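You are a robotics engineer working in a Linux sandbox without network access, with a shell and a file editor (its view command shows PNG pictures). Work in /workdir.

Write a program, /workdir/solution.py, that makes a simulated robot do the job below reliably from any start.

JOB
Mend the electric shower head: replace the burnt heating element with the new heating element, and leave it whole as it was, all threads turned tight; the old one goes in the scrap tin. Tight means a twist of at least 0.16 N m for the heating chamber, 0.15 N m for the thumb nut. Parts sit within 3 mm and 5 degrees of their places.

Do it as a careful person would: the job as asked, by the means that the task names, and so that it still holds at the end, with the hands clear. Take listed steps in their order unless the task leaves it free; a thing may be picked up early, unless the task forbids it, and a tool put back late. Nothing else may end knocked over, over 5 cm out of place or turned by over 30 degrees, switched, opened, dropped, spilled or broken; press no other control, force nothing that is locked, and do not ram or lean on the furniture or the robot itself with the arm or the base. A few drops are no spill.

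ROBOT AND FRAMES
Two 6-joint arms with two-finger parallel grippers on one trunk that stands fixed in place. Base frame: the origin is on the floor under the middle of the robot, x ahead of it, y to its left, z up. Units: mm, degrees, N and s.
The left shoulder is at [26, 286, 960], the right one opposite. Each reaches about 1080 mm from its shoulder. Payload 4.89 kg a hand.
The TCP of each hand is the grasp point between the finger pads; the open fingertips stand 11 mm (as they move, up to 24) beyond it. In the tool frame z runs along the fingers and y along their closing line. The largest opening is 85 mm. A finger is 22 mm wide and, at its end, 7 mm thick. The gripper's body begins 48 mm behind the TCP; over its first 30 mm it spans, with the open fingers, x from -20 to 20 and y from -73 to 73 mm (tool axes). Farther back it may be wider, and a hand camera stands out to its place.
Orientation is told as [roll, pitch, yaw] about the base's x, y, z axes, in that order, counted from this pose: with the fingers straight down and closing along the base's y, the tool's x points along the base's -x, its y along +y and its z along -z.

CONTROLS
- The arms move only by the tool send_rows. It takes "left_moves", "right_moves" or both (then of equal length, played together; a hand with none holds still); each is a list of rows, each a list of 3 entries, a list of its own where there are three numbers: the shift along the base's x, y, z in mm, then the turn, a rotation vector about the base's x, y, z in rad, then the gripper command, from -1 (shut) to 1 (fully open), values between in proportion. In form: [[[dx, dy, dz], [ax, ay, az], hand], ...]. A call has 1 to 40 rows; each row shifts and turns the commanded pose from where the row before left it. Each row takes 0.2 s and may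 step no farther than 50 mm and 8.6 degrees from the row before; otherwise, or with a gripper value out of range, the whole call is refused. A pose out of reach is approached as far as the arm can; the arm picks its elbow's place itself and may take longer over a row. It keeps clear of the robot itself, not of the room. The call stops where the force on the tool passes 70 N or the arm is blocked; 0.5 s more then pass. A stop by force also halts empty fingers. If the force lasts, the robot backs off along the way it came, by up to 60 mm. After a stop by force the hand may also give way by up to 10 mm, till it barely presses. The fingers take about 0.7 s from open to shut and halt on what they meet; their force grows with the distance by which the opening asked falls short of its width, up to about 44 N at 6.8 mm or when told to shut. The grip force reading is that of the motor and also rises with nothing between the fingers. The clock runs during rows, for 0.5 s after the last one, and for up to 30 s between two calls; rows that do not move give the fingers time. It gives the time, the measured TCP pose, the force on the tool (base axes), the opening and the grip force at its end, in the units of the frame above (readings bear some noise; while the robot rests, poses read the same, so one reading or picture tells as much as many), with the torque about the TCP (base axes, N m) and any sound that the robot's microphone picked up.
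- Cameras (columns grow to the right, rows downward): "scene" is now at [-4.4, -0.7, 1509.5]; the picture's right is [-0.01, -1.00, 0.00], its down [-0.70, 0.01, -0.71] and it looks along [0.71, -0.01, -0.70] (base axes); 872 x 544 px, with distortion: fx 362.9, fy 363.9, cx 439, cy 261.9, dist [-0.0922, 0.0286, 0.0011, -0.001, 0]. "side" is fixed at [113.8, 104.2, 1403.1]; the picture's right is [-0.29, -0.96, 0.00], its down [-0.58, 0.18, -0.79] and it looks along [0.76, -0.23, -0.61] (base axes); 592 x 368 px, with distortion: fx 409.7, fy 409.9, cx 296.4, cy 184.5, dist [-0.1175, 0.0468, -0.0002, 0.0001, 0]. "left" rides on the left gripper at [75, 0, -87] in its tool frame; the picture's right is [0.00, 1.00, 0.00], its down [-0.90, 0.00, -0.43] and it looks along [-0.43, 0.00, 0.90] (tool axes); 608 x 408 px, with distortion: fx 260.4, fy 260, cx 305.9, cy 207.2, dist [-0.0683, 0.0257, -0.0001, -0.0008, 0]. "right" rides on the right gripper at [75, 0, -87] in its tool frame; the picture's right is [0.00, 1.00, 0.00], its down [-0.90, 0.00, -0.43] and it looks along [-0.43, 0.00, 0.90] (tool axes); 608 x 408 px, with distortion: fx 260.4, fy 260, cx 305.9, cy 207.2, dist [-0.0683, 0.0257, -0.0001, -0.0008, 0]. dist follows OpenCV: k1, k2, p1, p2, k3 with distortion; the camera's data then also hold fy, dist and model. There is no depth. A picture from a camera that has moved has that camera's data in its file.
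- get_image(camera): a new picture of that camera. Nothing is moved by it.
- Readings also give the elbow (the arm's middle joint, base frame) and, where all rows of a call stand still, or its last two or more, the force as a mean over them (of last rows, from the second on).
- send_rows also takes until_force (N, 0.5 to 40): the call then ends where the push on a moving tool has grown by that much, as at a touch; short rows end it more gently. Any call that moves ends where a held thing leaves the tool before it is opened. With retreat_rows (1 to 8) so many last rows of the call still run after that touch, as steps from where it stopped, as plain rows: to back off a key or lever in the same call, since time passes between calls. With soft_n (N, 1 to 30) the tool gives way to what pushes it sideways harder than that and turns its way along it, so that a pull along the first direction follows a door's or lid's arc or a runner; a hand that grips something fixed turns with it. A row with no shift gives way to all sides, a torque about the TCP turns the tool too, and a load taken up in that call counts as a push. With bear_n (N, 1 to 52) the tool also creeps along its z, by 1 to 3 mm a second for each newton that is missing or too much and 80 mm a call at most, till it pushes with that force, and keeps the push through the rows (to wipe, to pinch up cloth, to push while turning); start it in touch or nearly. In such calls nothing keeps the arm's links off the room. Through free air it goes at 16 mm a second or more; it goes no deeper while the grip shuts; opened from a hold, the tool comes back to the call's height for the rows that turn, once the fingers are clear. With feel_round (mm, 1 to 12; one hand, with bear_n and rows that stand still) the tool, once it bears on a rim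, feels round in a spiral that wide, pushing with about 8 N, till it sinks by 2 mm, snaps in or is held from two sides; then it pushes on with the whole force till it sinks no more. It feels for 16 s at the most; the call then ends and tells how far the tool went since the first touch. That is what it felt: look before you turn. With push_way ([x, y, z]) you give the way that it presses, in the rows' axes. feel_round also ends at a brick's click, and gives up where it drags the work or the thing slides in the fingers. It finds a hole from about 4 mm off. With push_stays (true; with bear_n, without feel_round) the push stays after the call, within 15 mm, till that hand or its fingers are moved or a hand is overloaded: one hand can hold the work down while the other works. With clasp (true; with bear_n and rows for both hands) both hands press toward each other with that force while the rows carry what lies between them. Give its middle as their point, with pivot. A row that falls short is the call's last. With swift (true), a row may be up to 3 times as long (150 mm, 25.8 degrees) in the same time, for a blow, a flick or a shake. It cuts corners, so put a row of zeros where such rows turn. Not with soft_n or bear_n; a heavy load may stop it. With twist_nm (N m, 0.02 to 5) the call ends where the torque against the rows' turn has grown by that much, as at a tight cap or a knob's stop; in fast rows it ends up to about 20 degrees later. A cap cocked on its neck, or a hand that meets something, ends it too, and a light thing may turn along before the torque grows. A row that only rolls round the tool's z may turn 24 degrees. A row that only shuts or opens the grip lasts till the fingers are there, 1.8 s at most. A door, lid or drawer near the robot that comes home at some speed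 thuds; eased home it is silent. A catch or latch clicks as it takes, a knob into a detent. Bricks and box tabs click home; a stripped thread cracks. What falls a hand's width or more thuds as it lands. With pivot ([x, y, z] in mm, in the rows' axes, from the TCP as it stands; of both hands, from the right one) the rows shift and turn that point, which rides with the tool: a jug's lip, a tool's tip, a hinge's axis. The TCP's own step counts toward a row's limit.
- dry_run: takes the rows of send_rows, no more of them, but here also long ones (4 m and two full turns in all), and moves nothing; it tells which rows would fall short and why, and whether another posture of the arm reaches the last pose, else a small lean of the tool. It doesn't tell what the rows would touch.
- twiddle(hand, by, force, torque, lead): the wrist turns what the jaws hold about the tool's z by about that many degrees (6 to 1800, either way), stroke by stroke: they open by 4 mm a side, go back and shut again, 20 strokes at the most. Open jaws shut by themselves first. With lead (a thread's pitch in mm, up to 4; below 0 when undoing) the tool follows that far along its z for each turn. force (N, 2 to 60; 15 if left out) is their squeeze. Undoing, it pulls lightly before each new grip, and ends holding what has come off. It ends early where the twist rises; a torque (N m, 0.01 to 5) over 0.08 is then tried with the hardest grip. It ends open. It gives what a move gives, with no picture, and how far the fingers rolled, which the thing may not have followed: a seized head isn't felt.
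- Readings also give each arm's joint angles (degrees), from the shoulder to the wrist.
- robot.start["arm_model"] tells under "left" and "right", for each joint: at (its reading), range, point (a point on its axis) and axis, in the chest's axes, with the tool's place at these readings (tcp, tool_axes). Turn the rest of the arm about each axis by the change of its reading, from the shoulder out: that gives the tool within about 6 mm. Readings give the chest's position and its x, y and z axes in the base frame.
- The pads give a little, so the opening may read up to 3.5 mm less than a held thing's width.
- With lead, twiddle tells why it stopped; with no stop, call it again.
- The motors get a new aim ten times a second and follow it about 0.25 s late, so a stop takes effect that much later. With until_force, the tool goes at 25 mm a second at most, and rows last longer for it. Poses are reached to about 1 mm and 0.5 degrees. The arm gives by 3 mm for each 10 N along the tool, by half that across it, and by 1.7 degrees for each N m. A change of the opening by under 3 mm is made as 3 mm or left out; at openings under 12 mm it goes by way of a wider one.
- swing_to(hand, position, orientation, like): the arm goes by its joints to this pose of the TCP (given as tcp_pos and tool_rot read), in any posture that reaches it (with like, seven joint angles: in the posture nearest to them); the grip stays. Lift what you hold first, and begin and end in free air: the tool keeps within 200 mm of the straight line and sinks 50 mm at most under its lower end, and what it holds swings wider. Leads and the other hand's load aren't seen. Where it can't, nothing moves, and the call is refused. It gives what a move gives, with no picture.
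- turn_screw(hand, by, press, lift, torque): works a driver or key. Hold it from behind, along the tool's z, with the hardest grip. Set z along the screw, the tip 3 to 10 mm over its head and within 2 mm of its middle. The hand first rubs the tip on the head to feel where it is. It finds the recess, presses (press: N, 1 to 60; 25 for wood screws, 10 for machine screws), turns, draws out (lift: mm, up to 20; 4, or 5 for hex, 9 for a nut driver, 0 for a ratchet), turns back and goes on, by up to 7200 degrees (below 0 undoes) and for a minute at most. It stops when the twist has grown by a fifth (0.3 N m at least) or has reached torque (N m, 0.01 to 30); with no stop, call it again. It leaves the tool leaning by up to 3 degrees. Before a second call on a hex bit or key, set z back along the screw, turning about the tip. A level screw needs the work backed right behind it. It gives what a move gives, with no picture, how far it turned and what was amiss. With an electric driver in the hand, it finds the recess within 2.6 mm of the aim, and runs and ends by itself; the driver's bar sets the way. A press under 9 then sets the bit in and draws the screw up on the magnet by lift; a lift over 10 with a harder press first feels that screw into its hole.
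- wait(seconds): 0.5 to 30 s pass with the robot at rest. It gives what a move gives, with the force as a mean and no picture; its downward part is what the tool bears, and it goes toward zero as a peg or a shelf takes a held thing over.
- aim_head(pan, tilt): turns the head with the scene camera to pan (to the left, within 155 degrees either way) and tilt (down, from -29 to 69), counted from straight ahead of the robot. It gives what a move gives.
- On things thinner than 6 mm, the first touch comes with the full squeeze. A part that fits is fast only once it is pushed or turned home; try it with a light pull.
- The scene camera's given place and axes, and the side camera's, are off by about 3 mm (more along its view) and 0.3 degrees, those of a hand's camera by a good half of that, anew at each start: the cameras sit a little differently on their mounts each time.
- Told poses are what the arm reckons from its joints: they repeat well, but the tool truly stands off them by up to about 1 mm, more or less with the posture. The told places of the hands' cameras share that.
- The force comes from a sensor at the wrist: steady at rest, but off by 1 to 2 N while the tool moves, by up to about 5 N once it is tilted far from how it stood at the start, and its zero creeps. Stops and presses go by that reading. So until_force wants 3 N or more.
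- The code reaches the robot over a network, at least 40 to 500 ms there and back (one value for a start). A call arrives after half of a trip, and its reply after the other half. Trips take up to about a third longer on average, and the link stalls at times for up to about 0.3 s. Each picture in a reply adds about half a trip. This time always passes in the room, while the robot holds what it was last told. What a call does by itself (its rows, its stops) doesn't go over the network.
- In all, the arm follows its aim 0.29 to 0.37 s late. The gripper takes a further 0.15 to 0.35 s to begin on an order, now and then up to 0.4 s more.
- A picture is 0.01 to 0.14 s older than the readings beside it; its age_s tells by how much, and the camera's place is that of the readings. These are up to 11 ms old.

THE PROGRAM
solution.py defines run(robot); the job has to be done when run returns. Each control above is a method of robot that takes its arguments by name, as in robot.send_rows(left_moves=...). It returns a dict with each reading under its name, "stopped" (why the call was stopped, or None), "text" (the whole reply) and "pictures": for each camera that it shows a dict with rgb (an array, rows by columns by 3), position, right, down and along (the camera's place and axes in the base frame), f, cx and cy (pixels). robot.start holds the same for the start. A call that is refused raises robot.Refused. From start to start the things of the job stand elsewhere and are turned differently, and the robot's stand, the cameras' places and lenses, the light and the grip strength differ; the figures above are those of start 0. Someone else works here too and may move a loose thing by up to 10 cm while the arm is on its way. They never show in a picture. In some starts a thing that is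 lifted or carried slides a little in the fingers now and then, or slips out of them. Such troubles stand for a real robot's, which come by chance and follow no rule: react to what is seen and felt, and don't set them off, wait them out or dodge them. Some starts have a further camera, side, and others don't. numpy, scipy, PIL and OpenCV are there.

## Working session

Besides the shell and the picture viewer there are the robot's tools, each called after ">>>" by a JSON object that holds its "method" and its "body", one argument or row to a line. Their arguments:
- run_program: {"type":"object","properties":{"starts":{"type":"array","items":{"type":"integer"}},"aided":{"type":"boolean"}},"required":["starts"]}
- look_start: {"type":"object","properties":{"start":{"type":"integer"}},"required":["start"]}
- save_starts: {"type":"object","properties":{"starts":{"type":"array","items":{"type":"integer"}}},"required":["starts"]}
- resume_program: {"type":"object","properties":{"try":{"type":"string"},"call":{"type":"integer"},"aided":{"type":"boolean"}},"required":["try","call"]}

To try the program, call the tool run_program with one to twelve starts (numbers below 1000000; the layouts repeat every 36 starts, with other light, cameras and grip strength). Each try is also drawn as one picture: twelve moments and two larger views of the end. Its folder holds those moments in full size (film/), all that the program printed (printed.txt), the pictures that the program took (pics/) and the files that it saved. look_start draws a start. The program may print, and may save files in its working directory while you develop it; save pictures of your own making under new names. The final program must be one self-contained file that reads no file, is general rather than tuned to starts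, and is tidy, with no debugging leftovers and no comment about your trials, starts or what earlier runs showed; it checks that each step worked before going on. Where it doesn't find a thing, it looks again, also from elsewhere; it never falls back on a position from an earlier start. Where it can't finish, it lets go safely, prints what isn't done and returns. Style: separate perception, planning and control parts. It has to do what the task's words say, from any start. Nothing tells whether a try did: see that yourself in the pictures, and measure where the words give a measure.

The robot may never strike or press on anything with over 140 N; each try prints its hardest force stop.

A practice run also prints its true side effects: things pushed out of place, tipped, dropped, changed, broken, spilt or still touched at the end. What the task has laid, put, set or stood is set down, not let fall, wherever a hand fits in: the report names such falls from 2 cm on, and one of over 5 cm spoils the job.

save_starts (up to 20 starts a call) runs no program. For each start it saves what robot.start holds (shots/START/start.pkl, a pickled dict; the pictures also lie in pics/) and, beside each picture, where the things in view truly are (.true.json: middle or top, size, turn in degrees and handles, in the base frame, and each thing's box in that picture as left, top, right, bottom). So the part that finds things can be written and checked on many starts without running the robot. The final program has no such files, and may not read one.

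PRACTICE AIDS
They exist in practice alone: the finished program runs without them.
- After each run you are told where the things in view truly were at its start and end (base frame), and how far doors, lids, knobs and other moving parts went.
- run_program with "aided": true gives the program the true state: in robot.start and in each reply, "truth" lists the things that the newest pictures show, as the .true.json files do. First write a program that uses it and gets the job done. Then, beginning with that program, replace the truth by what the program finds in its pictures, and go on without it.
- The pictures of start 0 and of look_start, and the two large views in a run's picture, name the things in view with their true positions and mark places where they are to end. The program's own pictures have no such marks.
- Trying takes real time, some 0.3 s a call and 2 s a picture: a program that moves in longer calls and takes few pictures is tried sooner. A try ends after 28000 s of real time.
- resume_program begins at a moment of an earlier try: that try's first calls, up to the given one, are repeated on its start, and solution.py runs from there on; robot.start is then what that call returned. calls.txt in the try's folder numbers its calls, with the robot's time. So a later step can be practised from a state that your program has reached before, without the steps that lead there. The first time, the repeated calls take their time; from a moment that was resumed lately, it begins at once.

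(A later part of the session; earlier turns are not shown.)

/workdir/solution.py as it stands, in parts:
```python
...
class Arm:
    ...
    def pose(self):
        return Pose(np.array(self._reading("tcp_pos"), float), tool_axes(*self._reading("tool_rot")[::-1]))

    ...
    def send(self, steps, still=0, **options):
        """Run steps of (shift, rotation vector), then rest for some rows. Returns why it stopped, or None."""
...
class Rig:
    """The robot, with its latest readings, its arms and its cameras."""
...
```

View /workdir/runs/011_start0/film.png

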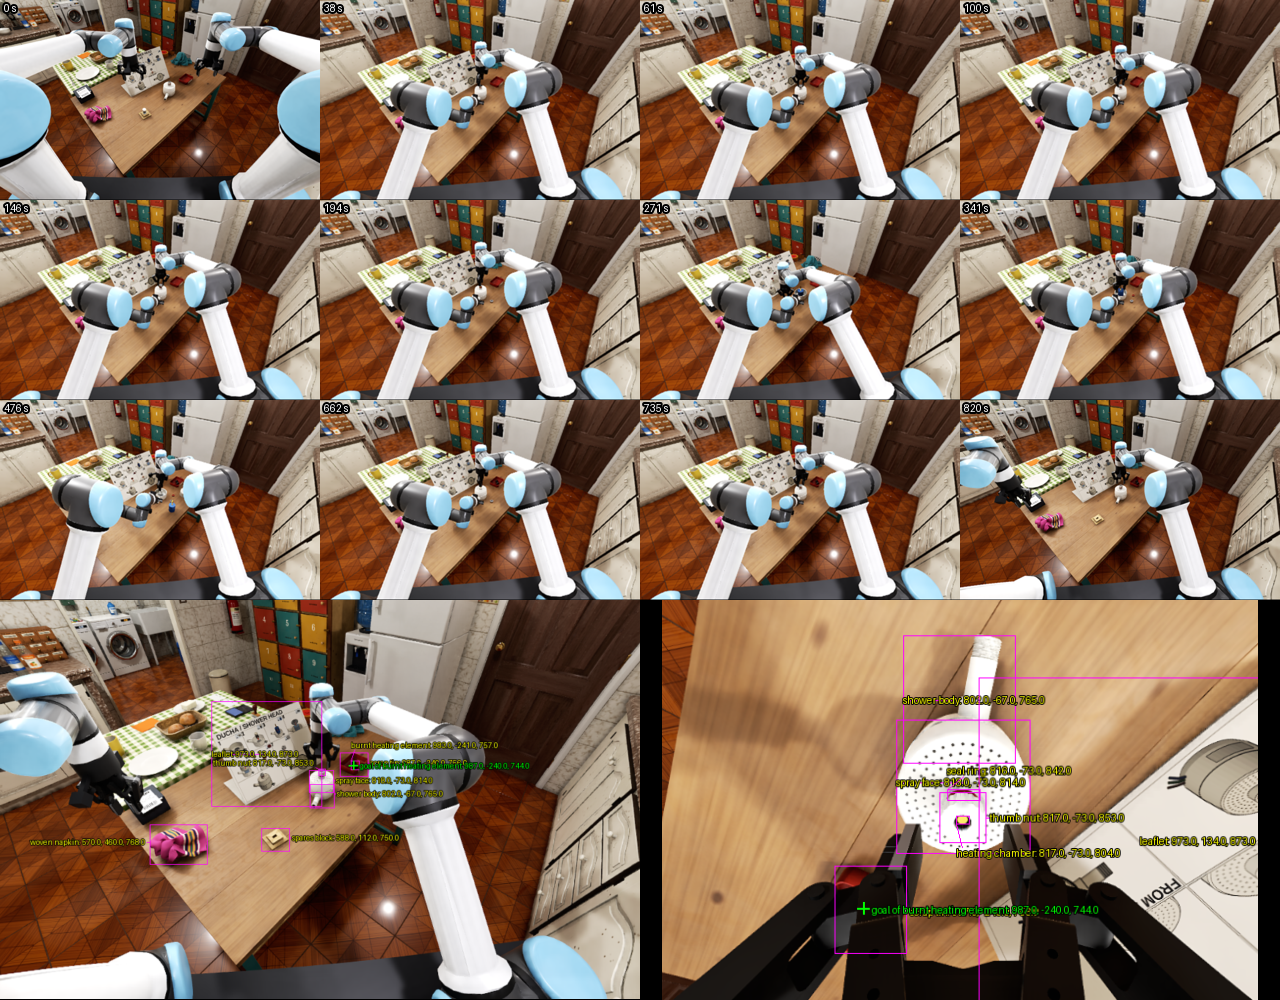

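```bash
cd /workdir; cut -c1-250 runs/011_start0/printed.txt | grep -v "regrip\|let_go\|over_head" | awk '$1>=204 && $1<=390' | sed 's/stopped in row//; s/(right hand): the force on the tool changed by as.*//'
```

```text
205    PIC d033 right take_off(burnt)/check_head
206  384.2 take_off(burnt)/close_on(burnt) R n7 d[-1.0, -0.6, -30.6] w[0, 0, 0] g43 {'until_force': 8.0} -> p[816.9, -71.8, 815.1] r[0.0, -0.2, -109.7] F[-0.4, -0.4, 1.2] Tz0.04 w43.2  
207  385.4 take_off(burnt)/close_on(burnt) R n2 d[-0.9, -0.4, 0.2] w[0, 0, 0] g43  -> p[815.6, -72.7, 814.9] r[-0.2, 0.3, -109.7] F[0.0, -0.3, 0.9] Tz0.02 w43.2  
208  386.6 take_off(burnt)/close_on(burnt) R n2 d[0.4, 0.5, 0.4] w[0, 0, 0] g43  -> p[815.6, -71.9, 815.1] r[0.0, -0.2, -109.7] F[-0.2, -0.4, 1.0] Tz0.01 w43.2  
209  387.8 take_off(burnt)/close_on(burnt) R n2 d[0.4, -0.3, 0.2] w[0, 0, 0] g43  -> p[815.6, -71.9, 815.2] r[0.0, -0.1, -109.7] F[-0.2, -0.5, 1.1] Tz0.02 w43.2  
210  389.6 take_off(burnt)/close_on(burnt) R n2 d[0, 0, 0] w[0, 0, 0] g0  -> p[816.0, -72.4, 816.4] r[0.3, 0.2, -109.7] F[1.0, -0.4, 1.6] Tz0.02 w24.8  
211  391.6 take_off(burnt) R n6 d[0.0, 0.0, 12.0] w[0, 0, 0] g0  -> p[816.0, -72.5, 827.5] r[0.2, 0.2, -109.7] F[-0.7, -0.4, -0.3] Tz0.02 w24.8 HEARD pop 
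212  393.4 take_off(burnt) R n5 d[0.0, 0.3, 42.8] w[0, 0, 0] g0  -> p[815.8, -72.1, 870.4] r[-0.1, 0.1, -109.7] F[0.0, -0.3, -0.4] Tz0.01 w24.8  
213    PIC d034 right take_off(burnt)/check_grasp(burnt) | HELD burnt heating element local [0.1, 0.2, 0.6] tilt 0 yaw 90
214  398.6 scrap R n17 d[153.8, -171.3, 0.1] w[-28, -41, 113] g0  -> p[969.7, -243.8, 870.0] r[0.0, -35.2, 10.7] F[-0.4, 1.1, 1.5] Tz-0.03 w24.8  
215    PIC d035 right scrap | HELD burnt heating element local [0.4, -0.0, 0.7] tilt 35 yaw 89
216    PIC d036 right scrap/check_grasp(burnt) | HELD burnt heating element local [0.4, -0.0, 0.7] tilt 35 yaw 89
217  401.1 scrap R n2 d[-0.1, 0.4, 0.5] w[0, 0, 0] g0  -> p[969.8, -242.9, 871.3] r[0.1, -35.2, 11.1] F[-0.3, 0.4, 1.5] Tz0.03 w24.8  
218  402.9 scrap R n5 d[-0.2, -0.5, -58.8] w[0, 0, 0] g0  -> p[970.1, -242.7, 812.9] r[0.3, -34.7, 11.1] F[-0.1, -0.1, 2.3] Tz0.09 w24.8  
219  405.8 scrap R n13 d[-0.5, -0.7, -24.4] w[0, 0, 0] g0 {'until_force': 3.5} -> p[969.5, -243.6, 797.6] r[0.1, -35.4, 10.7] F[0.3, -0.2, 2.4] Tz0.10 w24.8  STOP  11 
222    PIC d037 right scrap | NOW burnt heating element [983.0, -241.0, 757.0] tilt 90 yaw 99.0
223  411.1 release_head L n2 d[0, 0, 0] w[0, 0, 0] g40  -> p[727.6, -40.8, 776.6] r[0.4, -48.2, -20.2] F[-1.0, -0.4, -2.1] Tz0.02 w40.0  
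224  413.1 release_head L n6 d[-31.0, 12.4, 55.2] w[0, 0, 0] g40  -> p[696.8, -28.5, 831.4] r[0.1, -47.9, -20.1] F[-0.3, -0.2, -2.4] Tz-0.05 w40.0  
225  416.7 release_head L n14 d[-246.8, 448.5, 248.6] w[9, 48, 18] g40  -> p[449.6, 420.0, 1079.7] r[-0.2, -0.1, 0.0] F[-0.3, 0.2, -0.7] Tz-0.01 w40.0  
226  420.1 fetch_spare R n13 d[-381.6, 356.1, -15.4] w[-14, 33, 24] g41  -> p[587.8, 112.6, 861.7] r[0.0, -0.2, 35.7] F[0.8, -0.6, 0.6] Tz0.02 w41.2  
227  421.7 fetch_spare R n2 d[0, 0, 0] w[0, 0, 0] g60  -> p[587.9, 112.5, 861.7] r[0.0, -0.2, 36.2] F[0.4, -0.4, 0.7] Tz0.02 w60.4  
228    PIC d038 right fetch_spare | NOW scrap tin [987.0, -240.0, 744.0] tilt None yaw -42.0
229  425.0 fetch_spare/close_on(new) R n11 d[0.1, -0.5, -50.4] w[0, 0, 0] g60 {'until_force': 8.0} -> p[588.4, 112.7, 811.6] r[0.0, -0.2, 36.2] F[-0.7, -0.6, 0.2] Tz0.01 w60.4  
230  426.2 fetch_spare/close_on(new) R n2 d[-0.4, -0.7, -0.3] w[0, 0, 0] g60  -> p[587.6, 111.6, 811.2] r[0.3, 0.2, 36.2] F[0.2, -0.4, 0.3] Tz0.02 w60.4  
231  427.4 fetch_spare/close_on(new) R n2 d[0.4, 0.4, 0.1] w[0, 0, 0] g60  -> p[588.5, 111.6, 811.2] r[-0.4, 0.1, 36.2] F[-0.4, 0.0, 0.8] Tz0.01 w60.4  
232  428.6 fetch_spare/close_on(new) R n2 d[-0.5, 0.4, 0.1] w[0, 0, 0] g60  -> p[587.5, 112.6, 811.2] r[0.0, -0.2, 36.2] F[-0.1, -0.3, 0.2] Tz0.03 w60.4  
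233  430.4 fetch_spare/close_on(new) R n2 d[0, 0, 0] w[0, 0, 0] g0  -> p[587.6, 112.6, 811.4] r[0.0, -0.2, 36.2] F[-0.4, -0.1, 0.9] Tz0.02 w24.8  
234  432.2 fetch_spare R n5 d[0.0, 0.0, 14.0] w[0, 0, 0] g0  -> p[587.3, 112.3, 825.2] r[0.0, -0.2, 36.2] F[0.0, 0.0, -0.7] Tz0.01 w24.8  
235  433.8 fetch_spare R n4 d[0.0, 0.0, 45.0] w[0, 0, 0] g0  -> p[587.1, 112.4, 869.9] r[0.3, 0.0, 36.2] F[-0.6, -0.7, -0.6] Tz0.00 w24.8  
236    PIC d039 right fetch_spare | HELD new heating element local [-0.3, 0.4, 0.1] tilt 1 yaw -91
237    PIC d040 right fetch_spare/check_grasp(new) | HELD new heating element local [-0.3, 0.4, 0.1] tilt 1 yaw -91
238  437.3 plug_in R n11 d[228.9, -184.6, 0.4] w[0, 0, 34] g0  -> p[816.7, -72.9, 870.0] r[-0.1, -0.2, 69.9] F[-0.5, 0.2, 0.3] Tz0.01 w24.4  
239    PIC d041 right plug_in/check_grasp(new) | HELD new heating element local [0.1, -0.3, 0.2] tilt 0 yaw -100 | NOW scrap tin [987.0, -240.0, 756.0] tilt 0 yaw -42.0
240    PIC d042 right plug_in/check_head | HELD new heating element local [0.1, -0.3, -0.8] tilt 0 yaw -100
241  439.6 plug_in R n5 d[-0.7, 0.4, -37.7] w[0, 0, 0] g0  -> p[815.9, -71.6, 832.4] r[0.0, -0.2, 70.4] F[0.1, 0.0, 0.9] Tz0.02 w24.4  
242  440.8 plug_in R n2 d[0.1, -0.9, -0.1] w[0, 0, 0] g0  -> p[815.7, -72.6, 832.3] r[-0.2, 0.3, 70.4] F[-0.5, 0.5, 0.3] Tz0.02 w24.4  
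243  442.0 plug_in R n2 d[0.3, 0.1, -0.0] w[0, 0, 0] g0  -> p[815.8, -72.7, 832.1] r[0.3, 0.0, 70.0] F[-1.0, -0.6, 0.0] Tz0.01 w24.4  
244  443.4 plug_in R n2 d[0.2, 0.2, 0.2] w[0, 0, 0] g0  -> p[816.7, -72.7, 832.3] r[-0.2, -0.1, 70.0] F[-0.8, -0.5, 0.1] Tz0.02 w24.4  
245    PIC d043 right plug_in | HELD new heating element local [0.2, -0.3, -0.5] tilt 0 yaw -100
246  445.9 plug_in R n11 d[-0.7, 0.2, -21.0] w[0, 0, 0] g0 {'until_force': 5.0} -> p[816.3, -71.9, 824.6] r[-0.2, -0.1, 70.0] F[0.3, 0.1, 0.3] Tz0.04 w24.4  STOP  8 
247  447.3 plug_in R n3 d[0, 0, 0] w[0, 0, 0] g0  -> p[816.3, -72.0, 824.6] r[-0.2, -0.1, 70.0] F[0.4, 0.4, 0.0] Tz0.03 w24.4  
248  448.7 plug_in R n3 d[0.0, 0.0, -1.5] w[0, 0, 0] g0  -> p[816.2, -72.8, 824.5] r[-0.2, -0.2, 70.0] F[0.2, 1.4, 2.5] Tz0.04 w24.4  
249  450.1 plug_in R n3 d[0.0, 0.0, -1.5] w[0, 0, 0] g0  -> p[816.2, -72.7, 824.4] r[-0.2, -0.2, 70.0] F[-0.4, 0.4, 6.2] Tz0.06 w24.4  
250  451.5 plug_in R n3 d[0.0, 0.0, -1.5] w[0, 0, 0] g0  -> p[816.3, -72.7, 824.4] r[-0.2, -0.1, 70.1] F[-1.1, 0.0, 8.1] Tz0.08 w24.4  
251  452.9 plug_in R n3 d[0.0, 0.0, -1.5] w[0, 0, 0] g0  -> p[816.5, -72.7, 824.4] r[0.0, -0.1, 70.1] F[1.0, -1.1, 11.2] Tz0.09 w24.4  
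252  454.3 plug_in R n3 d[0.0, 0.0, -1.5] w[0, 0, 0] g0  -> p[816.5, -72.7, 824.4] r[0.0, -0.2, 70.2] F[0.5, -0.6, 13.0] Tz0.10 w24.4  
253  455.7 plug_in R n3 d[0.0, 0.0, -1.5] w[0, 0, 0] g0  -> p[816.5, -72.7, 824.3] r[0.0, -0.1, 70.2] F[0.1, -1.2, 16.4] Tz0.12 w24.4  
254  457.1 plug_in R n3 d[0.0, 0.0, -1.5] w[0, 0, 0] g0  -> p[816.5, -72.7, 824.3] r[0.0, -0.1, 70.2] F[-0.4, -1.3, 18.2] Tz0.14 w24.4  
255  458.5 plug_in R n3 d[0.0, 0.0, -1.5] w[0, 0, 0] g0  -> p[816.5, -72.7, 824.3] r[0.0, -0.1, 70.3] F[-1.3, -1.5, 21.8] Tz0.15 w24.4  
256  459.9 plug_in R n3 d[0.0, 0.0, -1.5] w[0, 0, 0] g0  -> p[816.6, -72.7, 824.3] r[0.0, -0.1, 70.3] F[-1.5, -1.6, 23.9] Tz0.17 w24.4  
257  461.7 plug_in R n5 d[0.0, 0.0, 7.2] w[0, 0, 0] g0  -> p[816.6, -72.7, 824.3] r[-0.1, -0.2, 70.2] F[0.9, -0.7, 11.3] Tz0.10 w24.4  
260    PIC d044 right plug_in/check_head | NOW new heating element [817.0, -73.0, 781.0] tilt 0 yaw -20.0
262    PIC d045 right hold_head/check_head
263  475.9 hold_head L n14 d[248.2, -447.4, -247.9] w[-9, -48, -19] g40  -> p[697.9, -27.1, 831.1] r[0.1, -47.9, -21.1] F[-1.0, -0.4, -2.4] Tz0.03 w40.0  
264    PIC d046 right hold_head/check_head
265  479.6 hold_head L n13 d[31.1, -12.2, -54.4] w[0, 0, 0] g40 {'until_force': 12.0} -> p[728.9, -38.7, 776.6] r[0.1, -47.9, -21.1] F[-0.3, -0.5, -2.3] Tz0.02 w40.0  
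266  480.8 hold_head L n2 d[0.1, -0.6, 0.1] w[0, 0, 0] g40  -> p[729.0, -39.5, 777.3] r[0.1, -47.9, -21.1] F[-0.7, -1.1, -2.1] Tz0.06 w40.0  
267  482.0 hold_head L n2 d[0.0, 0.2, -0.6] w[0, 0, 0] g40  -> p[729.0, -39.3, 776.0] r[-0.3, -48.4, -20.8] F[-0.7, -0.5, -2.0] Tz0.00 w40.0  
268  483.2 hold_head L n2 d[0.0, -0.0, 0.7] w[0, 0, 0] g40  -> p[728.8, -39.6, 777.1] r[0.1, -47.9, -21.1] F[-0.1, -0.6, -2.2] Tz-0.01 w40.0  
269  485.0 hold_head L n2 d[0, 0, 0] w[0, 0, 0] g0  -> p[728.8, -39.5, 777.0] r[0.1, -47.9, -21.1] F[-0.7, -0.3, -2.0] Tz-0.03 w20.8  
270    PIC d047 right hold_head/check_head
271  491.9 pick_up(chamber) R n29 d[-155.8, -72.5, 48.1] w[-1, 0, 232] g41  -> p[658.9, -145.4, 893.9] r[0.0, 0.3, 121.5] F[0.0, -0.1, -0.2] Tz0.01 w41.2  
272  493.7 pick_up(chamber) R n2 d[0, 0, 0] w[0, 0, 0] g72  -> p[658.9, -145.4, 893.9] r[0.0, 0.3, 121.5] F[0.1, 0.0, 0.2] Tz0.01 w71.2  
273    PIC d048 right pick_up(chamber)
274  498.3 pick_up(chamber)/close_on(chamber) R n18 d[1.1, 0.4, -88.2] w[0, 0, 0] g72 {'until_force': 8.0} -> p[660.6, -145.2, 805.5] r[-0.2, -0.1, 121.5] F[0.8, -0.3, 1.4] Tz0.04 w71.2  
275  499.5 pick_up(chamber)/close_on(chamber) R n2 d[-0.6, 0.2, 0.2] w[0, 0, 0] g72  -> p[659.8, -145.1, 805.8] r[0.2, 0.0, 121.0] F[0.4, -0.4, 0.3] Tz0.02 w71.2  
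276  500.7 pick_up(chamber)/close_on(chamber) R n2 d[0.2, 0.1, -0.1] w[0, 0, 0] g72  -> p[660.9, -145.1, 805.7] r[0.2, 0.0, 121.5] F[0.0, -0.6, 0.3] Tz0.01 w71.2  
277  501.9 pick_up(chamber)/close_on(chamber) R n2 d[-0.9, 0.1, -0.0] w[0, 0, 0] g72  -> p[659.8, -145.0, 805.8] r[-0.3, -0.1, 121.5] F[0.2, -0.4, 0.6] Tz0.02 w71.2  
278  504.4 pick_up(chamber)/close_on(chamber) R n2 d[0, 0, 0] w[0, 0, 0] g0  -> p[659.7, -144.9, 805.9] r[-0.3, -0.1, 121.6] F[0.5, -0.6, 0.6] Tz0.02 w47.6  
279  505.9 pick_up(chamber) R n4 d[0.0, 0.0, 25.0] w[0, 0, 0] g0  -> p[659.5, -144.9, 830.4] r[-0.3, -0.1, 121.6] F[-0.3, -0.3, -0.6] Tz0.01 w47.6  
280    PIC d049 right pick_up(chamber)/check_grasp(chamber) | HELD heating chamber local [-0.2, 0.5, -0.3] tilt 0 yaw 74
281  509.4 put_on(chamber) R n12 d[157.0, 72.0, 56.3] w[0, 0, 60] g0  -> p[815.9, -72.7, 886.7] r[-0.1, 0.0, -178.8] F[-0.4, -0.8, -0.9] Tz0.02 w47.6  
282  510.5 put_on(chamber) R n1 d[0.0, 0.0, 0.0] w[0, 0, 0] g0  -> p[815.8, -72.8, 886.9] r[-0.1, 0.0, -178.9] F[-0.2, -1.2, -0.8] Tz0.02 w47.6  
283    PIC d050 right put_on(chamber)/check_grasp(chamber) | HELD heating chamber local [0.2, 0.2, 0.2] tilt 0 yaw 75
284  511.9 put_on(chamber) R n2 d[0.7, -0.1, -8.2] w[0, 0, 0] g0  -> p[817.1, -73.1, 878.1] r[0.4, 0.0, -178.4] F[0.3, 0.0, 0.4] Tz0.02 w47.6  
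285  513.1 put_on(chamber) R n2 d[-0.6, 0.2, 0.6] w[0, 0, 0] g0  -> p[816.4, -73.0, 879.3] r[-0.1, 0.1, -178.9] F[0.3, 0.2, -0.1] Tz0.02 w47.6  
286  514.3 put_on(chamber) R n2 d[0.1, 0.1, -0.6] w[0, 0, 0] g0  -> p[816.5, -73.1, 879.1] r[-0.1, 0.0, -178.9] F[0.4, 0.0, -0.2] Tz0.02 w47.6  
287  519.9 put_on(chamber) R n25 d[-0.0, 0.2, -60.4] w[0, 0, 0] g0 {'until_force': 4.0} -> p[816.3, -72.9, 824.0] r[-0.3, 0.0, -178.8] F[0.0, -0.1, 1.2] Tz0.05 w47.6  STOP  25 
288  528.1 put_on(chamber)/screw_on(chamber) R n37 d[0.0, 0.0, 0.0] w[0, 0, -332] g0 {'bear_n': 4.0, 'twist_nm': 0.11} -> p[816.4, -72.7, 821.2] r[-0.3, -0.2, -151.2] F[0.5, 0.0, 3.0] Tz0.05 w47.6  
296  548.7 put_on(chamber)/screw_on(chamber) R n37 d[0.0, 0.0, 0.0] w[0, 0, -332] g0 {'bear_n': 4.0, 'twist_nm': 0.11} -> p[816.1, -73.1, 817.5] r[-0.2, 0.0, -150.6] F[-0.2, 0.2, 2.7] Tz0.05 w47.2  
304  563.2 put_on(chamber)/screw_on(chamber) R n37 d[0.0, 0.0, -2.8] w[0, 0, -332] g0 {'twist_nm': 0.11} -> p[816.2, -72.4, 817.9] r[0.2, 0.3, 141.1] F[-0.1, -0.2, 0.9] Tz-0.15 w47.6  STOP  7 (right hand): the torque grew by the amount 
305  564.9 put_on(chamber)/screw_on(chamber) R n4 d[0.0, 0.0, 0.0] w[0, 0, -4] g0  -> p[816.1, -72.5, 817.9] r[0.2, 0.3, 138.1] F[-0.4, -1.1, -0.6] Tz0.22 w47.6  
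306  566.5 put_on(chamber)/screw_on(chamber) R n4 d[0.0, 0.0, 0.0] w[0, 0, -4] g0  -> p[816.1, -72.6, 817.9] r[0.2, 0.3, 134.4] F[0.3, -0.3, -0.1] Tz0.24 w47.6  
307  568.1 put_on(chamber)/screw_on(chamber) R n4 d[0.0, 0.0, 0.0] w[0, 0, -4] g0  -> p[816.1, -72.7, 817.9] r[0.2, 0.3, 130.5] F[-0.3, -0.2, 0.1] Tz0.29 w47.6  
308  569.7 put_on(chamber)/screw_on(chamber) R n4 d[0.0, 0.0, 0.0] w[0, 0, -4] g0  -> p[816.1, -72.7, 817.8] r[0.2, 0.3, 126.3] F[-0.9, -0.8, 0.2] Tz0.31 w47.6  
311    PIC d051 right put_on(chamber)/check_head | NOW heating chamber [817.0, -73.0, 804.0] tilt 0 yaw -103.0
312  575.6 pick_up(disc) R n7 d[-34.2, 120.1, -92.0] w[0, 0, 49] g64  -> p[781.8, 47.5, 804.6] r[0.1, 0.0, 175.0] F[-0.1, -0.1, 0.4] Tz0.02 w63.2  
313  577.4 pick_up(disc) R n2 d[0, 0, 0] w[0, 0, 0] g46  -> p[781.8, 47.3, 804.6] r[0.1, 0.0, 175.0] F[0.0, 0.0, 0.6] Tz0.02 w45.2  
314    PIC d052 right pick_up(disc)
315  579.9 pick_up(disc)/close_on(disc) R n7 d[0.2, -0.3, -34.7] w[0, 0, 0] g46 {'until_force': 8.0} -> p[781.6, 47.3, 769.1] r[0.1, -0.1, 175.0] F[-0.6, -0.6, 0.7] Tz0.02 w45.2  
316  581.1 pick_up(disc)/close_on(disc) R n2 d[0.4, -0.3, 0.8] w[0, 0, 0] g46  -> p[782.8, 47.0, 770.0] r[0.1, -0.1, 175.0] F[-1.0, -0.3, 0.3] Tz0.00 w45.2  
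317  582.3 pick_up(disc)/close_on(disc) R n2 d[-0.8, 0.0, -0.1] w[0, 0, 0] g46  -> p[781.6, 47.4, 770.1] r[-0.4, 0.0, 175.0] F[-0.4, -0.5, 0.4] Tz0.01 w45.2  
318  583.5 pick_up(disc)/close_on(disc) R n2 d[0.4, -0.4, -0.2] w[0, 0, 0] g46  -> p[781.4, 46.7, 770.2] r[0.1, -0.1, 175.0] F[-0.7, -0.4, 0.5] Tz0.02 w45.2  
319  585.3 pick_up(disc)/close_on(disc) R n2 d[0, 0, 0] w[0, 0, 0] g0  -> p[782.1, 46.3, 769.9] r[0.1, -0.1, 175.0] F[-0.6, -0.2, 0.7] Tz0.02 w22.0  
320  586.9 pick_up(disc) R n4 d[0.0, 0.0, 25.0] w[0, 0, 0] g0  -> p[782.2, 46.2, 794.4] r[0.1, -0.1, 175.0] F[0.0, -1.1, 0.1] Tz0.01 w22.0  
321    PIC d053 right pick_up(disc)/check_grasp(disc) | HELD sieve disc local [-0.1, 0.2, -0.5] tilt 0 yaw 90
322  596.0 put_on(disc) R n40 d[34.4, -119.1, 106.5] w[0, 0, -285] g0  -> p[817.1, -72.0, 900.3] r[0.1, 0.3, -109.8] F[0.1, -0.1, 0.8] Tz0.02 w22.0  
323  597.0 put_on(disc) R n1 d[0.0, 0.0, 0.0] w[0, 0, 0] g0  -> p[817.0, -71.9, 900.4] r[0.1, 0.3, -109.7] F[0.1, -0.1, 0.5] Tz0.03 w22.0  
324    PIC d054 right put_on(disc)/check_grasp(disc) | HELD sieve disc local [-0.2, -0.0, -1.5] tilt 0 yaw 96
325  598.5 put_on(disc) R n2 d[-0.4, -1.0, -9.0] w[0, 0, 0] g0  -> p[816.5, -73.2, 892.4] r[0.2, -0.2, -110.1] F[0.3, 0.0, 0.6] Tz0.03 w22.0  
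326  599.6 put_on(disc) R n2 d[0.1, 0.3, -1.0] w[0, 0, 0] g0  -> p[817.0, -73.4, 891.4] r[-0.3, 0.1, -110.1] F[0.0, -0.4, 0.1] Tz0.03 w22.0  
327  600.9 put_on(disc) R n2 d[-0.4, 0.5, -0.0] w[0, 0, 0] g0  -> p[816.9, -73.3, 891.5] r[-0.3, 0.1, -110.1] F[-0.1, -0.1, 0.0] Tz0.03 w22.0  
328  606.4 put_on(disc) R n24 d[-0.3, 0.4, -58.1] w[0, 0, 0] g0 {'until_force': 4.0} -> p[816.2, -72.7, 838.4] r[0.3, -0.2, -110.1] F[-0.5, -0.6, 1.2] Tz0.03 w21.6  STOP  24 
331    PIC d055 right put_on(disc)/check_head | NOW sieve disc [816.0, -73.0, 817.0] tilt 0 yaw -14.0
332  612.0 pick_up(face) R n6 d[11.8, -215.3, -57.4] w[0, 0, 0] g38  -> p[828.3, -288.5, 838.5] r[0.2, 0.1, -109.6] F[-0.5, 0.1, 0.4] Tz0.02 w37.6  
333  613.6 pick_up(face) R n2 d[0, 0, 0] w[0, 0, 0] g53  -> p[828.3, -288.3, 838.4] r[0.2, 0.0, -109.6] F[-0.5, 0.2, 0.2] Tz0.02 w52.8  
334    PIC d056 right pick_up(face)
335  616.3 pick_up(face)/close_on(face) R n8 d[-0.3, 0.3, -35.9] w[0, 0, 0] g53 {'until_force': 8.0} -> p[827.7, -288.2, 802.3] r[0.1, 0.0, -110.1] F[0.6, -0.6, 0.6] Tz0.03 w52.4  
336  617.5 pick_up(face)/close_on(face) R n2 d[0.3, 0.2, 0.2] w[0, 0, 0] g53  -> p[827.8, -288.2, 802.6] r[0.1, 0.0, -110.1] F[0.1, -0.4, 0.6] Tz0.03 w52.4  
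337  618.7 pick_up(face)/close_on(face) R n2 d[0.2, 0.2, -0.1] w[0, 0, 0] g53  -> p[829.0, -287.2, 802.5] r[-0.4, -0.1, -109.6] F[-0.5, -0.2, 1.0] Tz0.02 w52.8  
338  619.9 pick_up(face)/close_on(face) R n2 d[-1.0, -0.8, -0.0] w[0, 0, 0] g53  -> p[828.0, -288.3, 802.8] r[0.1, 0.0, -109.6] F[0.2, -0.1, 0.3] Tz0.01 w52.8  
339  621.6 pick_up(face)/close_on(face) R n2 d[0, 0, 0] w[0, 0, 0] g0  -> p[828.0, -288.2, 802.8] r[0.1, 0.0, -109.8] F[0.2, -0.2, 0.0] Tz0.02 w28.8  
340  623.2 pick_up(face) R n4 d[0.0, 0.0, 25.0] w[0, 0, 0] g0  -> p[827.8, -288.0, 827.0] r[0.1, 0.0, -109.8] F[-0.2, -0.6, -1.3] Tz0.02 w28.8  
341    PIC d057 right pick_up(face)/check_grasp(face) | HELD spray face local [0.1, 0.1, 0.5] tilt 0 yaw 90
342  627.0 put_on(face) R n13 d[-11.3, 215.1, 106.5] w[0, 0, 0] g0  -> p[816.2, -73.7, 933.7] r[0.0, 0.4, -109.9] F[0.4, -1.5, -0.2] Tz0.03 w28.8  
343    PIC d058 right put_on(face)/check_grasp(face) | HELD spray face local [0.3, -0.4, 0.2] tilt 0 yaw 90
344  628.4 put_on(face) R n2 d[0.3, 0.8, -8.2] w[0, 0, 0] g0  -> p[816.5, -72.8, 925.3] r[0.2, -0.1, -109.9] F[-0.5, -0.5, -0.2] Tz0.03 w28.8  
345  635.7 put_on(face) R n32 d[-0.0, -0.1, -77.8] w[0, 0, 0] g0 {'until_force': 4.0} -> p[817.3, -72.7, 853.0] r[0.2, -0.1, -109.9] F[0.1, -0.2, 1.1] Tz0.03 w28.8  STOP  32 
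348    PIC d059 right put_on(face)/check_head | NOW spray face [817.0, -73.0, 814.0] tilt 0 yaw -20.0
349  641.7 pick_up(ring) R n8 d[0.1, -107.6, -98.2] w[0, 0, -15] g45  -> p[817.0, -180.3, 797.4] r[-0.1, 0.4, -124.5] F[-0.1, -0.1, 0.5] Tz0.02 w44.8  
350  643.5 pick_up(ring) R n2 d[0, 0, 0] w[0, 0, 0] g47  -> p[817.0, -180.3, 797.5] r[-0.1, 0.4, -124.5] F[-0.2, 0.0, 0.4] Tz0.02 w48.0  
351    PIC d060 right pick_up(ring)
352  645.9 pick_up(ring)/close_on(ring) R n7 d[0.0, 0.3, -31.1] w[0, 0, 0] g47 {'until_force': 8.0} -> p[816.9, -180.4, 767.1] r[0.1, -0.1, -124.5] F[-0.2, -1.1, 0.4] Tz0.03 w48.0  
353  647.1 pick_up(ring)/close_on(ring) R n2 d[0.1, 0.4, -0.7] w[0, 0, 0] g47  -> p[817.0, -180.2, 765.9] r[-0.2, -0.3, -124.9] F[-0.4, -1.0, 0.2] Tz0.03 w48.0  
354  648.3 pick_up(ring)/close_on(ring) R n2 d[0.0, 0.2, 0.5] w[0, 0, 0] g47  -> p[817.0, -180.4, 766.8] r[-0.1, 0.3, -124.5] F[-0.1, -0.3, 0.5] Tz0.03 w48.0  
355  649.5 pick_up(ring)/close_on(ring) R n2 d[0.0, 0.4, -0.4] w[0, 0, 0] g47  -> p[816.9, -179.2, 766.7] r[0.2, -0.2, -124.5] F[-0.5, 0.1, 0.7] Tz0.02 w48.0  
356  652.0 pick_up(ring)/close_on(ring) R n2 d[0, 0, 0] w[0, 0, 0] g18  -> p[816.9, -179.2, 766.7] r[0.2, -0.2, -124.5] F[-0.7, -0.4, 0.9] Tz0.01 w20.8  
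357  653.6 pick_up(ring) R n4 d[0.0, 0.0, 25.0] w[0, 0, 0] g18  -> p[816.8, -179.3, 791.7] r[0.2, -0.2, -124.5] F[-0.2, -0.6, -0.8] Tz0.02 w20.8  
358    PIC d061 right pick_up(ring)/check_grasp(ring) | HELD seal ring local [-0.4, 0.5, 0.3] tilt 2 yaw 89
359  656.7 put_on(ring) R n10 d[-0.1, 106.4, 105.7] w[0, 0, 15] g18  -> p[816.8, -73.1, 896.8] r[-0.1, 0.0, -109.8] F[-0.3, -1.0, -0.3] Tz0.01 w20.8  
360    PIC d062 right put_on(ring)/check_grasp(ring) | HELD seal ring local [-0.8, 0.5, -0.6] tilt 2 yaw 89
361  658.1 put_on(ring) R n2 d[-0.1, 0.2, -7.4] w[0, 0, 0] g18  -> p[816.8, -73.0, 889.9] r[-0.1, 0.1, -109.9] F[0.9, -0.6, 0.6] Tz0.04 w20.8  
362  659.3 put_on(ring) R n2 d[-0.1, 0.1, -0.5] w[0, 0, 0] g18  -> p[816.8, -73.2, 888.7] r[-0.1, 0.1, -109.4] F[0.4, -0.4, 0.3] Tz0.03 w20.8  
363  660.5 put_on(ring) R n2 d[-0.1, 0.3, 0.7] w[0, 0, 0] g18  -> p[817.0, -72.0, 889.7] r[-0.1, 0.1, -109.4] F[-0.1, 0.0, 0.7] Tz0.03 w20.8  
364  662.5 put_on(ring) R n13 d[-0.3, -0.9, -30.3] w[0, 0, 0] g18 {'until_force': 4.0} -> p[817.1, -73.0, 881.1] r[-0.1, 0.1, -109.4] F[0.0, -0.1, 0.7] Tz0.02 w20.8  STOP  7 
367    PIC d063 right put_on(ring)/check_head | NOW seal ring [816.0, -73.0, 842.0] tilt 0 yaw -21.0
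368  672.4 pick_up(nut) R n30 d[-71.8, -82.9, -91.8] w[0, 1, 201] g39  -> p[744.3, -155.2, 804.5] r[0.1, 0.3, 91.1] F[0.5, 0.2, 0.4] Tz0.03 w39.2  
369  674.0 pick_up(nut) R n2 d[0, 0, 0] w[0, 0, 0] g49  -> p[744.3, -155.2, 804.5] r[0.1, 0.3, 91.1] F[0.9, 0.0, 0.3] Tz0.02 w49.2  
370    PIC d064 right pick_up(nut)
371  676.6 pick_up(nut)/close_on(nut) R n8 d[0.7, -0.8, -38.3] w[0, 0, 0] g49 {'until_force': 8.0} -> p[744.9, -155.8, 766.1] r[0.1, -0.2, 91.6] F[0.2, -0.7, 1.0] Tz0.03 w49.2  
372  678.4 pick_up(nut)/close_on(nut) R n2 d[0, 0, 0] w[0, 0, 0] g0  -> p[744.9, -155.8, 766.1] r[0.1, -0.2, 91.6] F[0.1, -0.8, 1.0] Tz0.03 w26.0  
373  680.0 pick_up(nut) R n4 d[0.0, 0.0, 25.0] w[0, 0, 0] g0  -> p[745.0, -155.6, 790.6] r[0.1, -0.2, 91.6] F[0.2, 0.5, -0.2] Tz0.00 w26.0  
374    PIC d065 right pick_up(nut)/check_grasp(nut) | HELD thumb nut local [0.5, -0.0, -0.6] tilt 0 yaw 51
375  684.5 put_on(nut) R n17 d[71.6, 82.7, 106.6] w[0, 0, 90] g0  -> p[816.4, -73.5, 897.7] r[0.0, 0.0, -178.7] F[-0.1, -0.4, 0.7] Tz0.01 w26.0  
376  685.5 put_on(nut) R n1 d[0.0, 0.0, 0.0] w[0, 0, 0] g0  -> p[816.4, -73.6, 897.7] r[0.0, 0.0, -178.8] F[-0.3, -0.4, 0.6] Tz0.02 w26.0  
377    PIC d066 right put_on(nut)/check_grasp(nut) | HELD thumb nut local [-0.4, 0.4, -0.5] tilt 0 yaw 52
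378  687.0 put_on(nut) R n2 d[0.2, 0.7, -8.5] w[0, 0, 0] g0  -> p[816.9, -72.7, 889.1] r[0.0, -0.1, -178.8] F[-0.9, -1.3, 1.0] Tz0.02 w26.0  
379  688.2 put_on(nut) R n2 d[-0.3, -0.2, 0.1] w[0, 0, 0] g0  -> p[816.7, -72.8, 889.3] r[0.0, 0.0, -178.8] F[-0.8, -1.6, 1.0] Tz0.02 w26.0  
380  690.1 put_on(nut) R n6 d[-0.1, -0.1, -14.1] w[0, 0, 0] g0 {'until_force': 4.0} -> p[816.5, -72.8, 879.8] r[0.0, -0.1, -178.8] F[0.7, -0.3, 0.3] Tz0.02 w26.0  STOP  6 
381  695.7 put_on(nut)/screw_on(nut) R n24 d[0.0, 0.0, 0.0] w[0, 0, -332] g0 {'bear_n': 4.0, 'twist_nm': 0.11} -> p[816.5, -72.6, 878.4] r[0.1, 0.0, -150.9] F[-0.9, -0.4, 5.0] Tz0.04 w26.0  
389  713.8 put_on(nut)/screw_on(nut) R n24 d[0.0, 0.0, 0.0] w[0, 0, -333] g0 {'bear_n': 4.0, 'twist_nm': 0.11} -> p[816.6, -72.9, 877.7] r[0.1, 0.0, -151.2] F[0.1, -0.6, 4.9] Tz0.04 w25.2  
```

```bash
cd /workdir; sed -n '238,250p' runs/011_start0/calls.txt | cut -c1-150; cat > dev/exp1.py <<'EOF'
def run(robot):
    rig=Rig(robot); a=rig.arms['right']; a.asked=0
    p0=a.pose.position; cmd=np.zeros(3)
    def step(d,n=1,still=0):
        a.send([(np.array(d,float)/n,np.zeros(3))]*n,still); cmd[:]+=d
        r=rig.readings; print(d,'cmd',cmd.round(2),'err',(a.pose.position-p0-cmd).round(1),r['right_tool_rot'],r['right_joint angles'])
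    for k in range(3): step([0,0,3],2)
    for ax in(0,1):
        for sgn in(1,-1,-1,1):
            for k in range(4):
                d=[0,0,0]; d[ax]=.3*sgn; step(d)
    for k in range(4): step([0,0,10],3)
    for k in range(5): step([0,0,-8],3)
    for k in range(4): step([0,0,10],3)
    for k in range(5): step([0.3,0,-4],3)
    for k in range(5): step([0,0.3,-4],3)
    for k in range(3): step([0,0,0],1)
EOF
cat src/*.py dev/exp1.py > solution.py
```

```text
238 437.3 s send_rows
239 437.5 s get_image
240 437.7 s get_image
241 439.6 s send_rows
242 440.8 s send_rows
243 442.0 s send_rows
244 443.4 s send_rows
245 443.6 s get_image
246 445.9 s send_rows
247 447.3 s send_rows
248 448.7 s send_rows
249 450.1 s send_rows
250 451.5 s send_rows
```

>>> {"method": "resume_program", "body": {
  "try": "runs/011_start0",
  "call": 245,
  "aided": true
}}

```text
start 0: the program ran to its end; ended at 515 s after 61 calls; force stops 0; side effects: shower element is still touched; picture: runs/012_start0/film.png
truly, at the start (base frame, mm): shower body middle [801.0, -66.0, 765.0], turned -20.0 degrees; spray face middle [816.0, -72.0, 814.0], turned -20.0 degrees; seal ring middle [816.0, -72.0, 842.0], turned -20.0 degrees; new heating element middle [588.0, 112.0, 775.0], turned -54.0 degrees; thumb nut middle [816.0, -72.0, 853.0], turned -20.0 degrees; scrap tin top [987.0, -240.0, 744.0], turned -42.0 degrees; spares block middle [588.0, 112.0, 750.0], turned -54.0 degrees; woven napkin middle [570.0, 460.0, 768.0], its own corners [[625.0, 475.0, 765.0], [527.0, 453.0, 740.0], [583.0, 377.0, 740.0], [668.0, 491.0, 740.0]], 23% lying open
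truly, at the end (base frame, mm): shower body middle [801.0, -67.0, 765.0], turned -20.0 degrees; sieve disc middle [782.0, 47.0, 747.0], turned -95.0 degrees; spray face middle [828.0, -288.0, 764.0], turned -20.0 degrees; seal ring middle [817.0, -180.0, 744.0], turned -35.0 degrees; new heating element middle [818.0, -72.0, 806.0], turned -30.0 degrees; heating chamber middle [660.0, -145.0, 792.0], turned -164.0 degrees; thumb nut middle [745.0, -156.0, 747.0], turned 143.0 degrees; burnt heating element middle [983.0, -241.0, 757.0], turned 99.0 degrees; scrap tin top [987.0, -240.0, 744.0], turned -42.0 degrees; leaflet middle [973.0, 134.0, 873.0], turned -51.0 degrees; scrap tin middle [987.0, -240.0, 756.0], turned -42.0 degrees; spares block middle [588.0, 112.0, 750.0], turned -54.0 degrees; woven napkin middle [570.0, 460.0, 768.0], its own corners [[625.0, 475.0, 765.0], [527.0, 453.0, 740.0], [583.0, 377.0, 740.0], [668.0, 491.0, 740.0]], 23% lying open
] err [ 0.1 -0.1 -0.4] [-0.2, -0.1, 70.0] [15.4, 53.4, 0.0, 51.1, 104.8, 90.1, -54.6]
[0, 0, -8] cmd [-0. -0. 33.] err [-0.1 -0.2 -0.5] [-0.2, -0.1, 70.0] [15.4, 53.8, 0.0, 51.7, 105.7, 90.1, -54.6]
[0, 0, -8] cmd [-0. -0. 25.] err [ 0.1 -0.2 -0.9] [-0.2, -0.1, 70.0] [15.4, 54.2, 0.0, 52.2, 106.6, 90.1, -54.6]
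[0, 0, -8] cmd [-0. -0. 17.] err [ 0.3 -0.1 -0.3] [-0.2, -0.1, 70.0] [15.4, 54.6, 0.0, 52.6, 107.4, 90.1, -54.6]
[0, 0, -8] cmd [-0. -0.  9.] err [ 0.1 -0.2 -0.7] [-0.2, -0.1, 70.0] [15.4, 55.0, 0.0, 53.1, 108.3, 90.0, -54.6]
[0, 0, 10] cmd [-0. -0. 19.] err [ 0.2 -0.3 -0.9] [-0.2, -0.1, 70.0] [15.4, 54.5, 0.0, 52.5, 107.2, 90.1, -54.6]
[0, 0, 10] cmd [-0. -0. 29.] err [-0.1 -0.2 -1.4] [-0.2, -0.1, 70.0] [15.4, 54.0, 0.0, 52.0, 106.2, 90.0, -54.6]
[0, 0, 10] cmd [-0. -0. 39.] err [-0.2 -0.2 -1.1] [-0.2, -0.1, 70.0] [15.4, 53.5, 0.0, 51.4, 105.1, 90.1, -54.6]
[0, 0, 10] cmd [-0. -0. 49.] err [-0.1 -0.2 -0.8] [-0.2, -0.1, 70.0] [15.4, 53.1, 0.0, 50.7, 104.0, 90.1, -54.6]
[0.3, 0, -4] cmd [ 0.3 -0.  45. ] err [-0.5 -0.3 -1. ] [-0.2, -0.1, 70.0] [15.4, 53.2, 0.0, 51.0, 104.4, 90.1, -54.6]
[0.3, 0, -4] cmd [ 0.6 -0.  41. ] err [ 0.1 -0.3 -1. ] [-0.2, -0.1, 70.0] [15.4, 53.5, 0.0, 51.1, 104.8, 90.0, -54.6]
[0.3, 0, -4] cmd [ 0.9 -0.  37. ] err [-0.4 -0.3 -0.8] [-0.2, -0.1, 70.0] [15.4, 53.7, 0.0, 51.3, 105.2, 90.1, -54.6]
[0.3, 0, -4] cmd [ 1.2 -0.  33. ] err [-0.8 -0.3 -0.4] [-0.2, -0.1, 70.0] [15.4, 53.9, 0.0, 51.5, 105.6, 90.0, -54.6]
[0.3, 0, -4] cmd [ 1.5 -0.  29. ] err [-0.4 -0.5 -0.8] [-0.2, -0.1, 70.0] [15.4, 54.2, 0.0, 51.6, 106.0, 90.0, -54.6]
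[0, 0.3, -4] cmd [ 1.5  0.3 25. ] err [-0.4 -0.  -0.6] [-0.2, -0.1, 70.0] [15.4, 54.4, 0.0, 51.8, 106.4, 90.0, -54.6]
[0, 0.3, -4] cmd [ 1.5  0.6 21. ] err [-0.1 -0.3  0. ] [-0.2, -0.1, 70.0] [15.4, 54.6, 0.0, 51.9, 106.7, 90.0, -54.6]
[0, 0.3, -4] cmd [ 1.5  0.9 17. ] err [0.1 0.6 0.2] [-0.2, -0.1, 70.0] [15.5, 54.9, 0.0, 52.0, 107.1, 90.1, -54.5]
[0, 0.3, -4] cmd [ 1.5  1.2 13. ] err [-0.3  0.2 -0.1] [-0.2, -0.1, 70.0] [15.5, 55.1, 0.0, 52.2, 107.5, 90.1, -54.5]
[0, 0.3, -4] cmd [1.5 1.5 9. ] err [-0.1 -0.4 -0.1] [-0.2, -0.1, 70.0] [15.5, 55.3, 0.0, 52.4, 107.9, 90.1, -54.5]
[0, 0, 0] cmd [1.5 1.5 9. ] err [-0.1 -0.4  0.1] [-0.2, -0.1, 70.0] [15.5, 55.3, 0.0, 52.4, 107.9, 90.1, -54.5]
[0, 0, 0] cmd [1.5 1.5 9. ] err [-0.1 -0.4  0. ] [-0.2, -0.1, 70.0] [15.5, 55.3, 0.0, 52.4, 107.9, 90.1, -54.5]
[0, 0, 0] cmd [1.5 1.5 9. ] err [-0.1 -0.4  0.1] [-0.2, -0.1, 70.0] [15.5, 55.3, 0.0, 52.4, 107.9, 90.1, -54.5]
```

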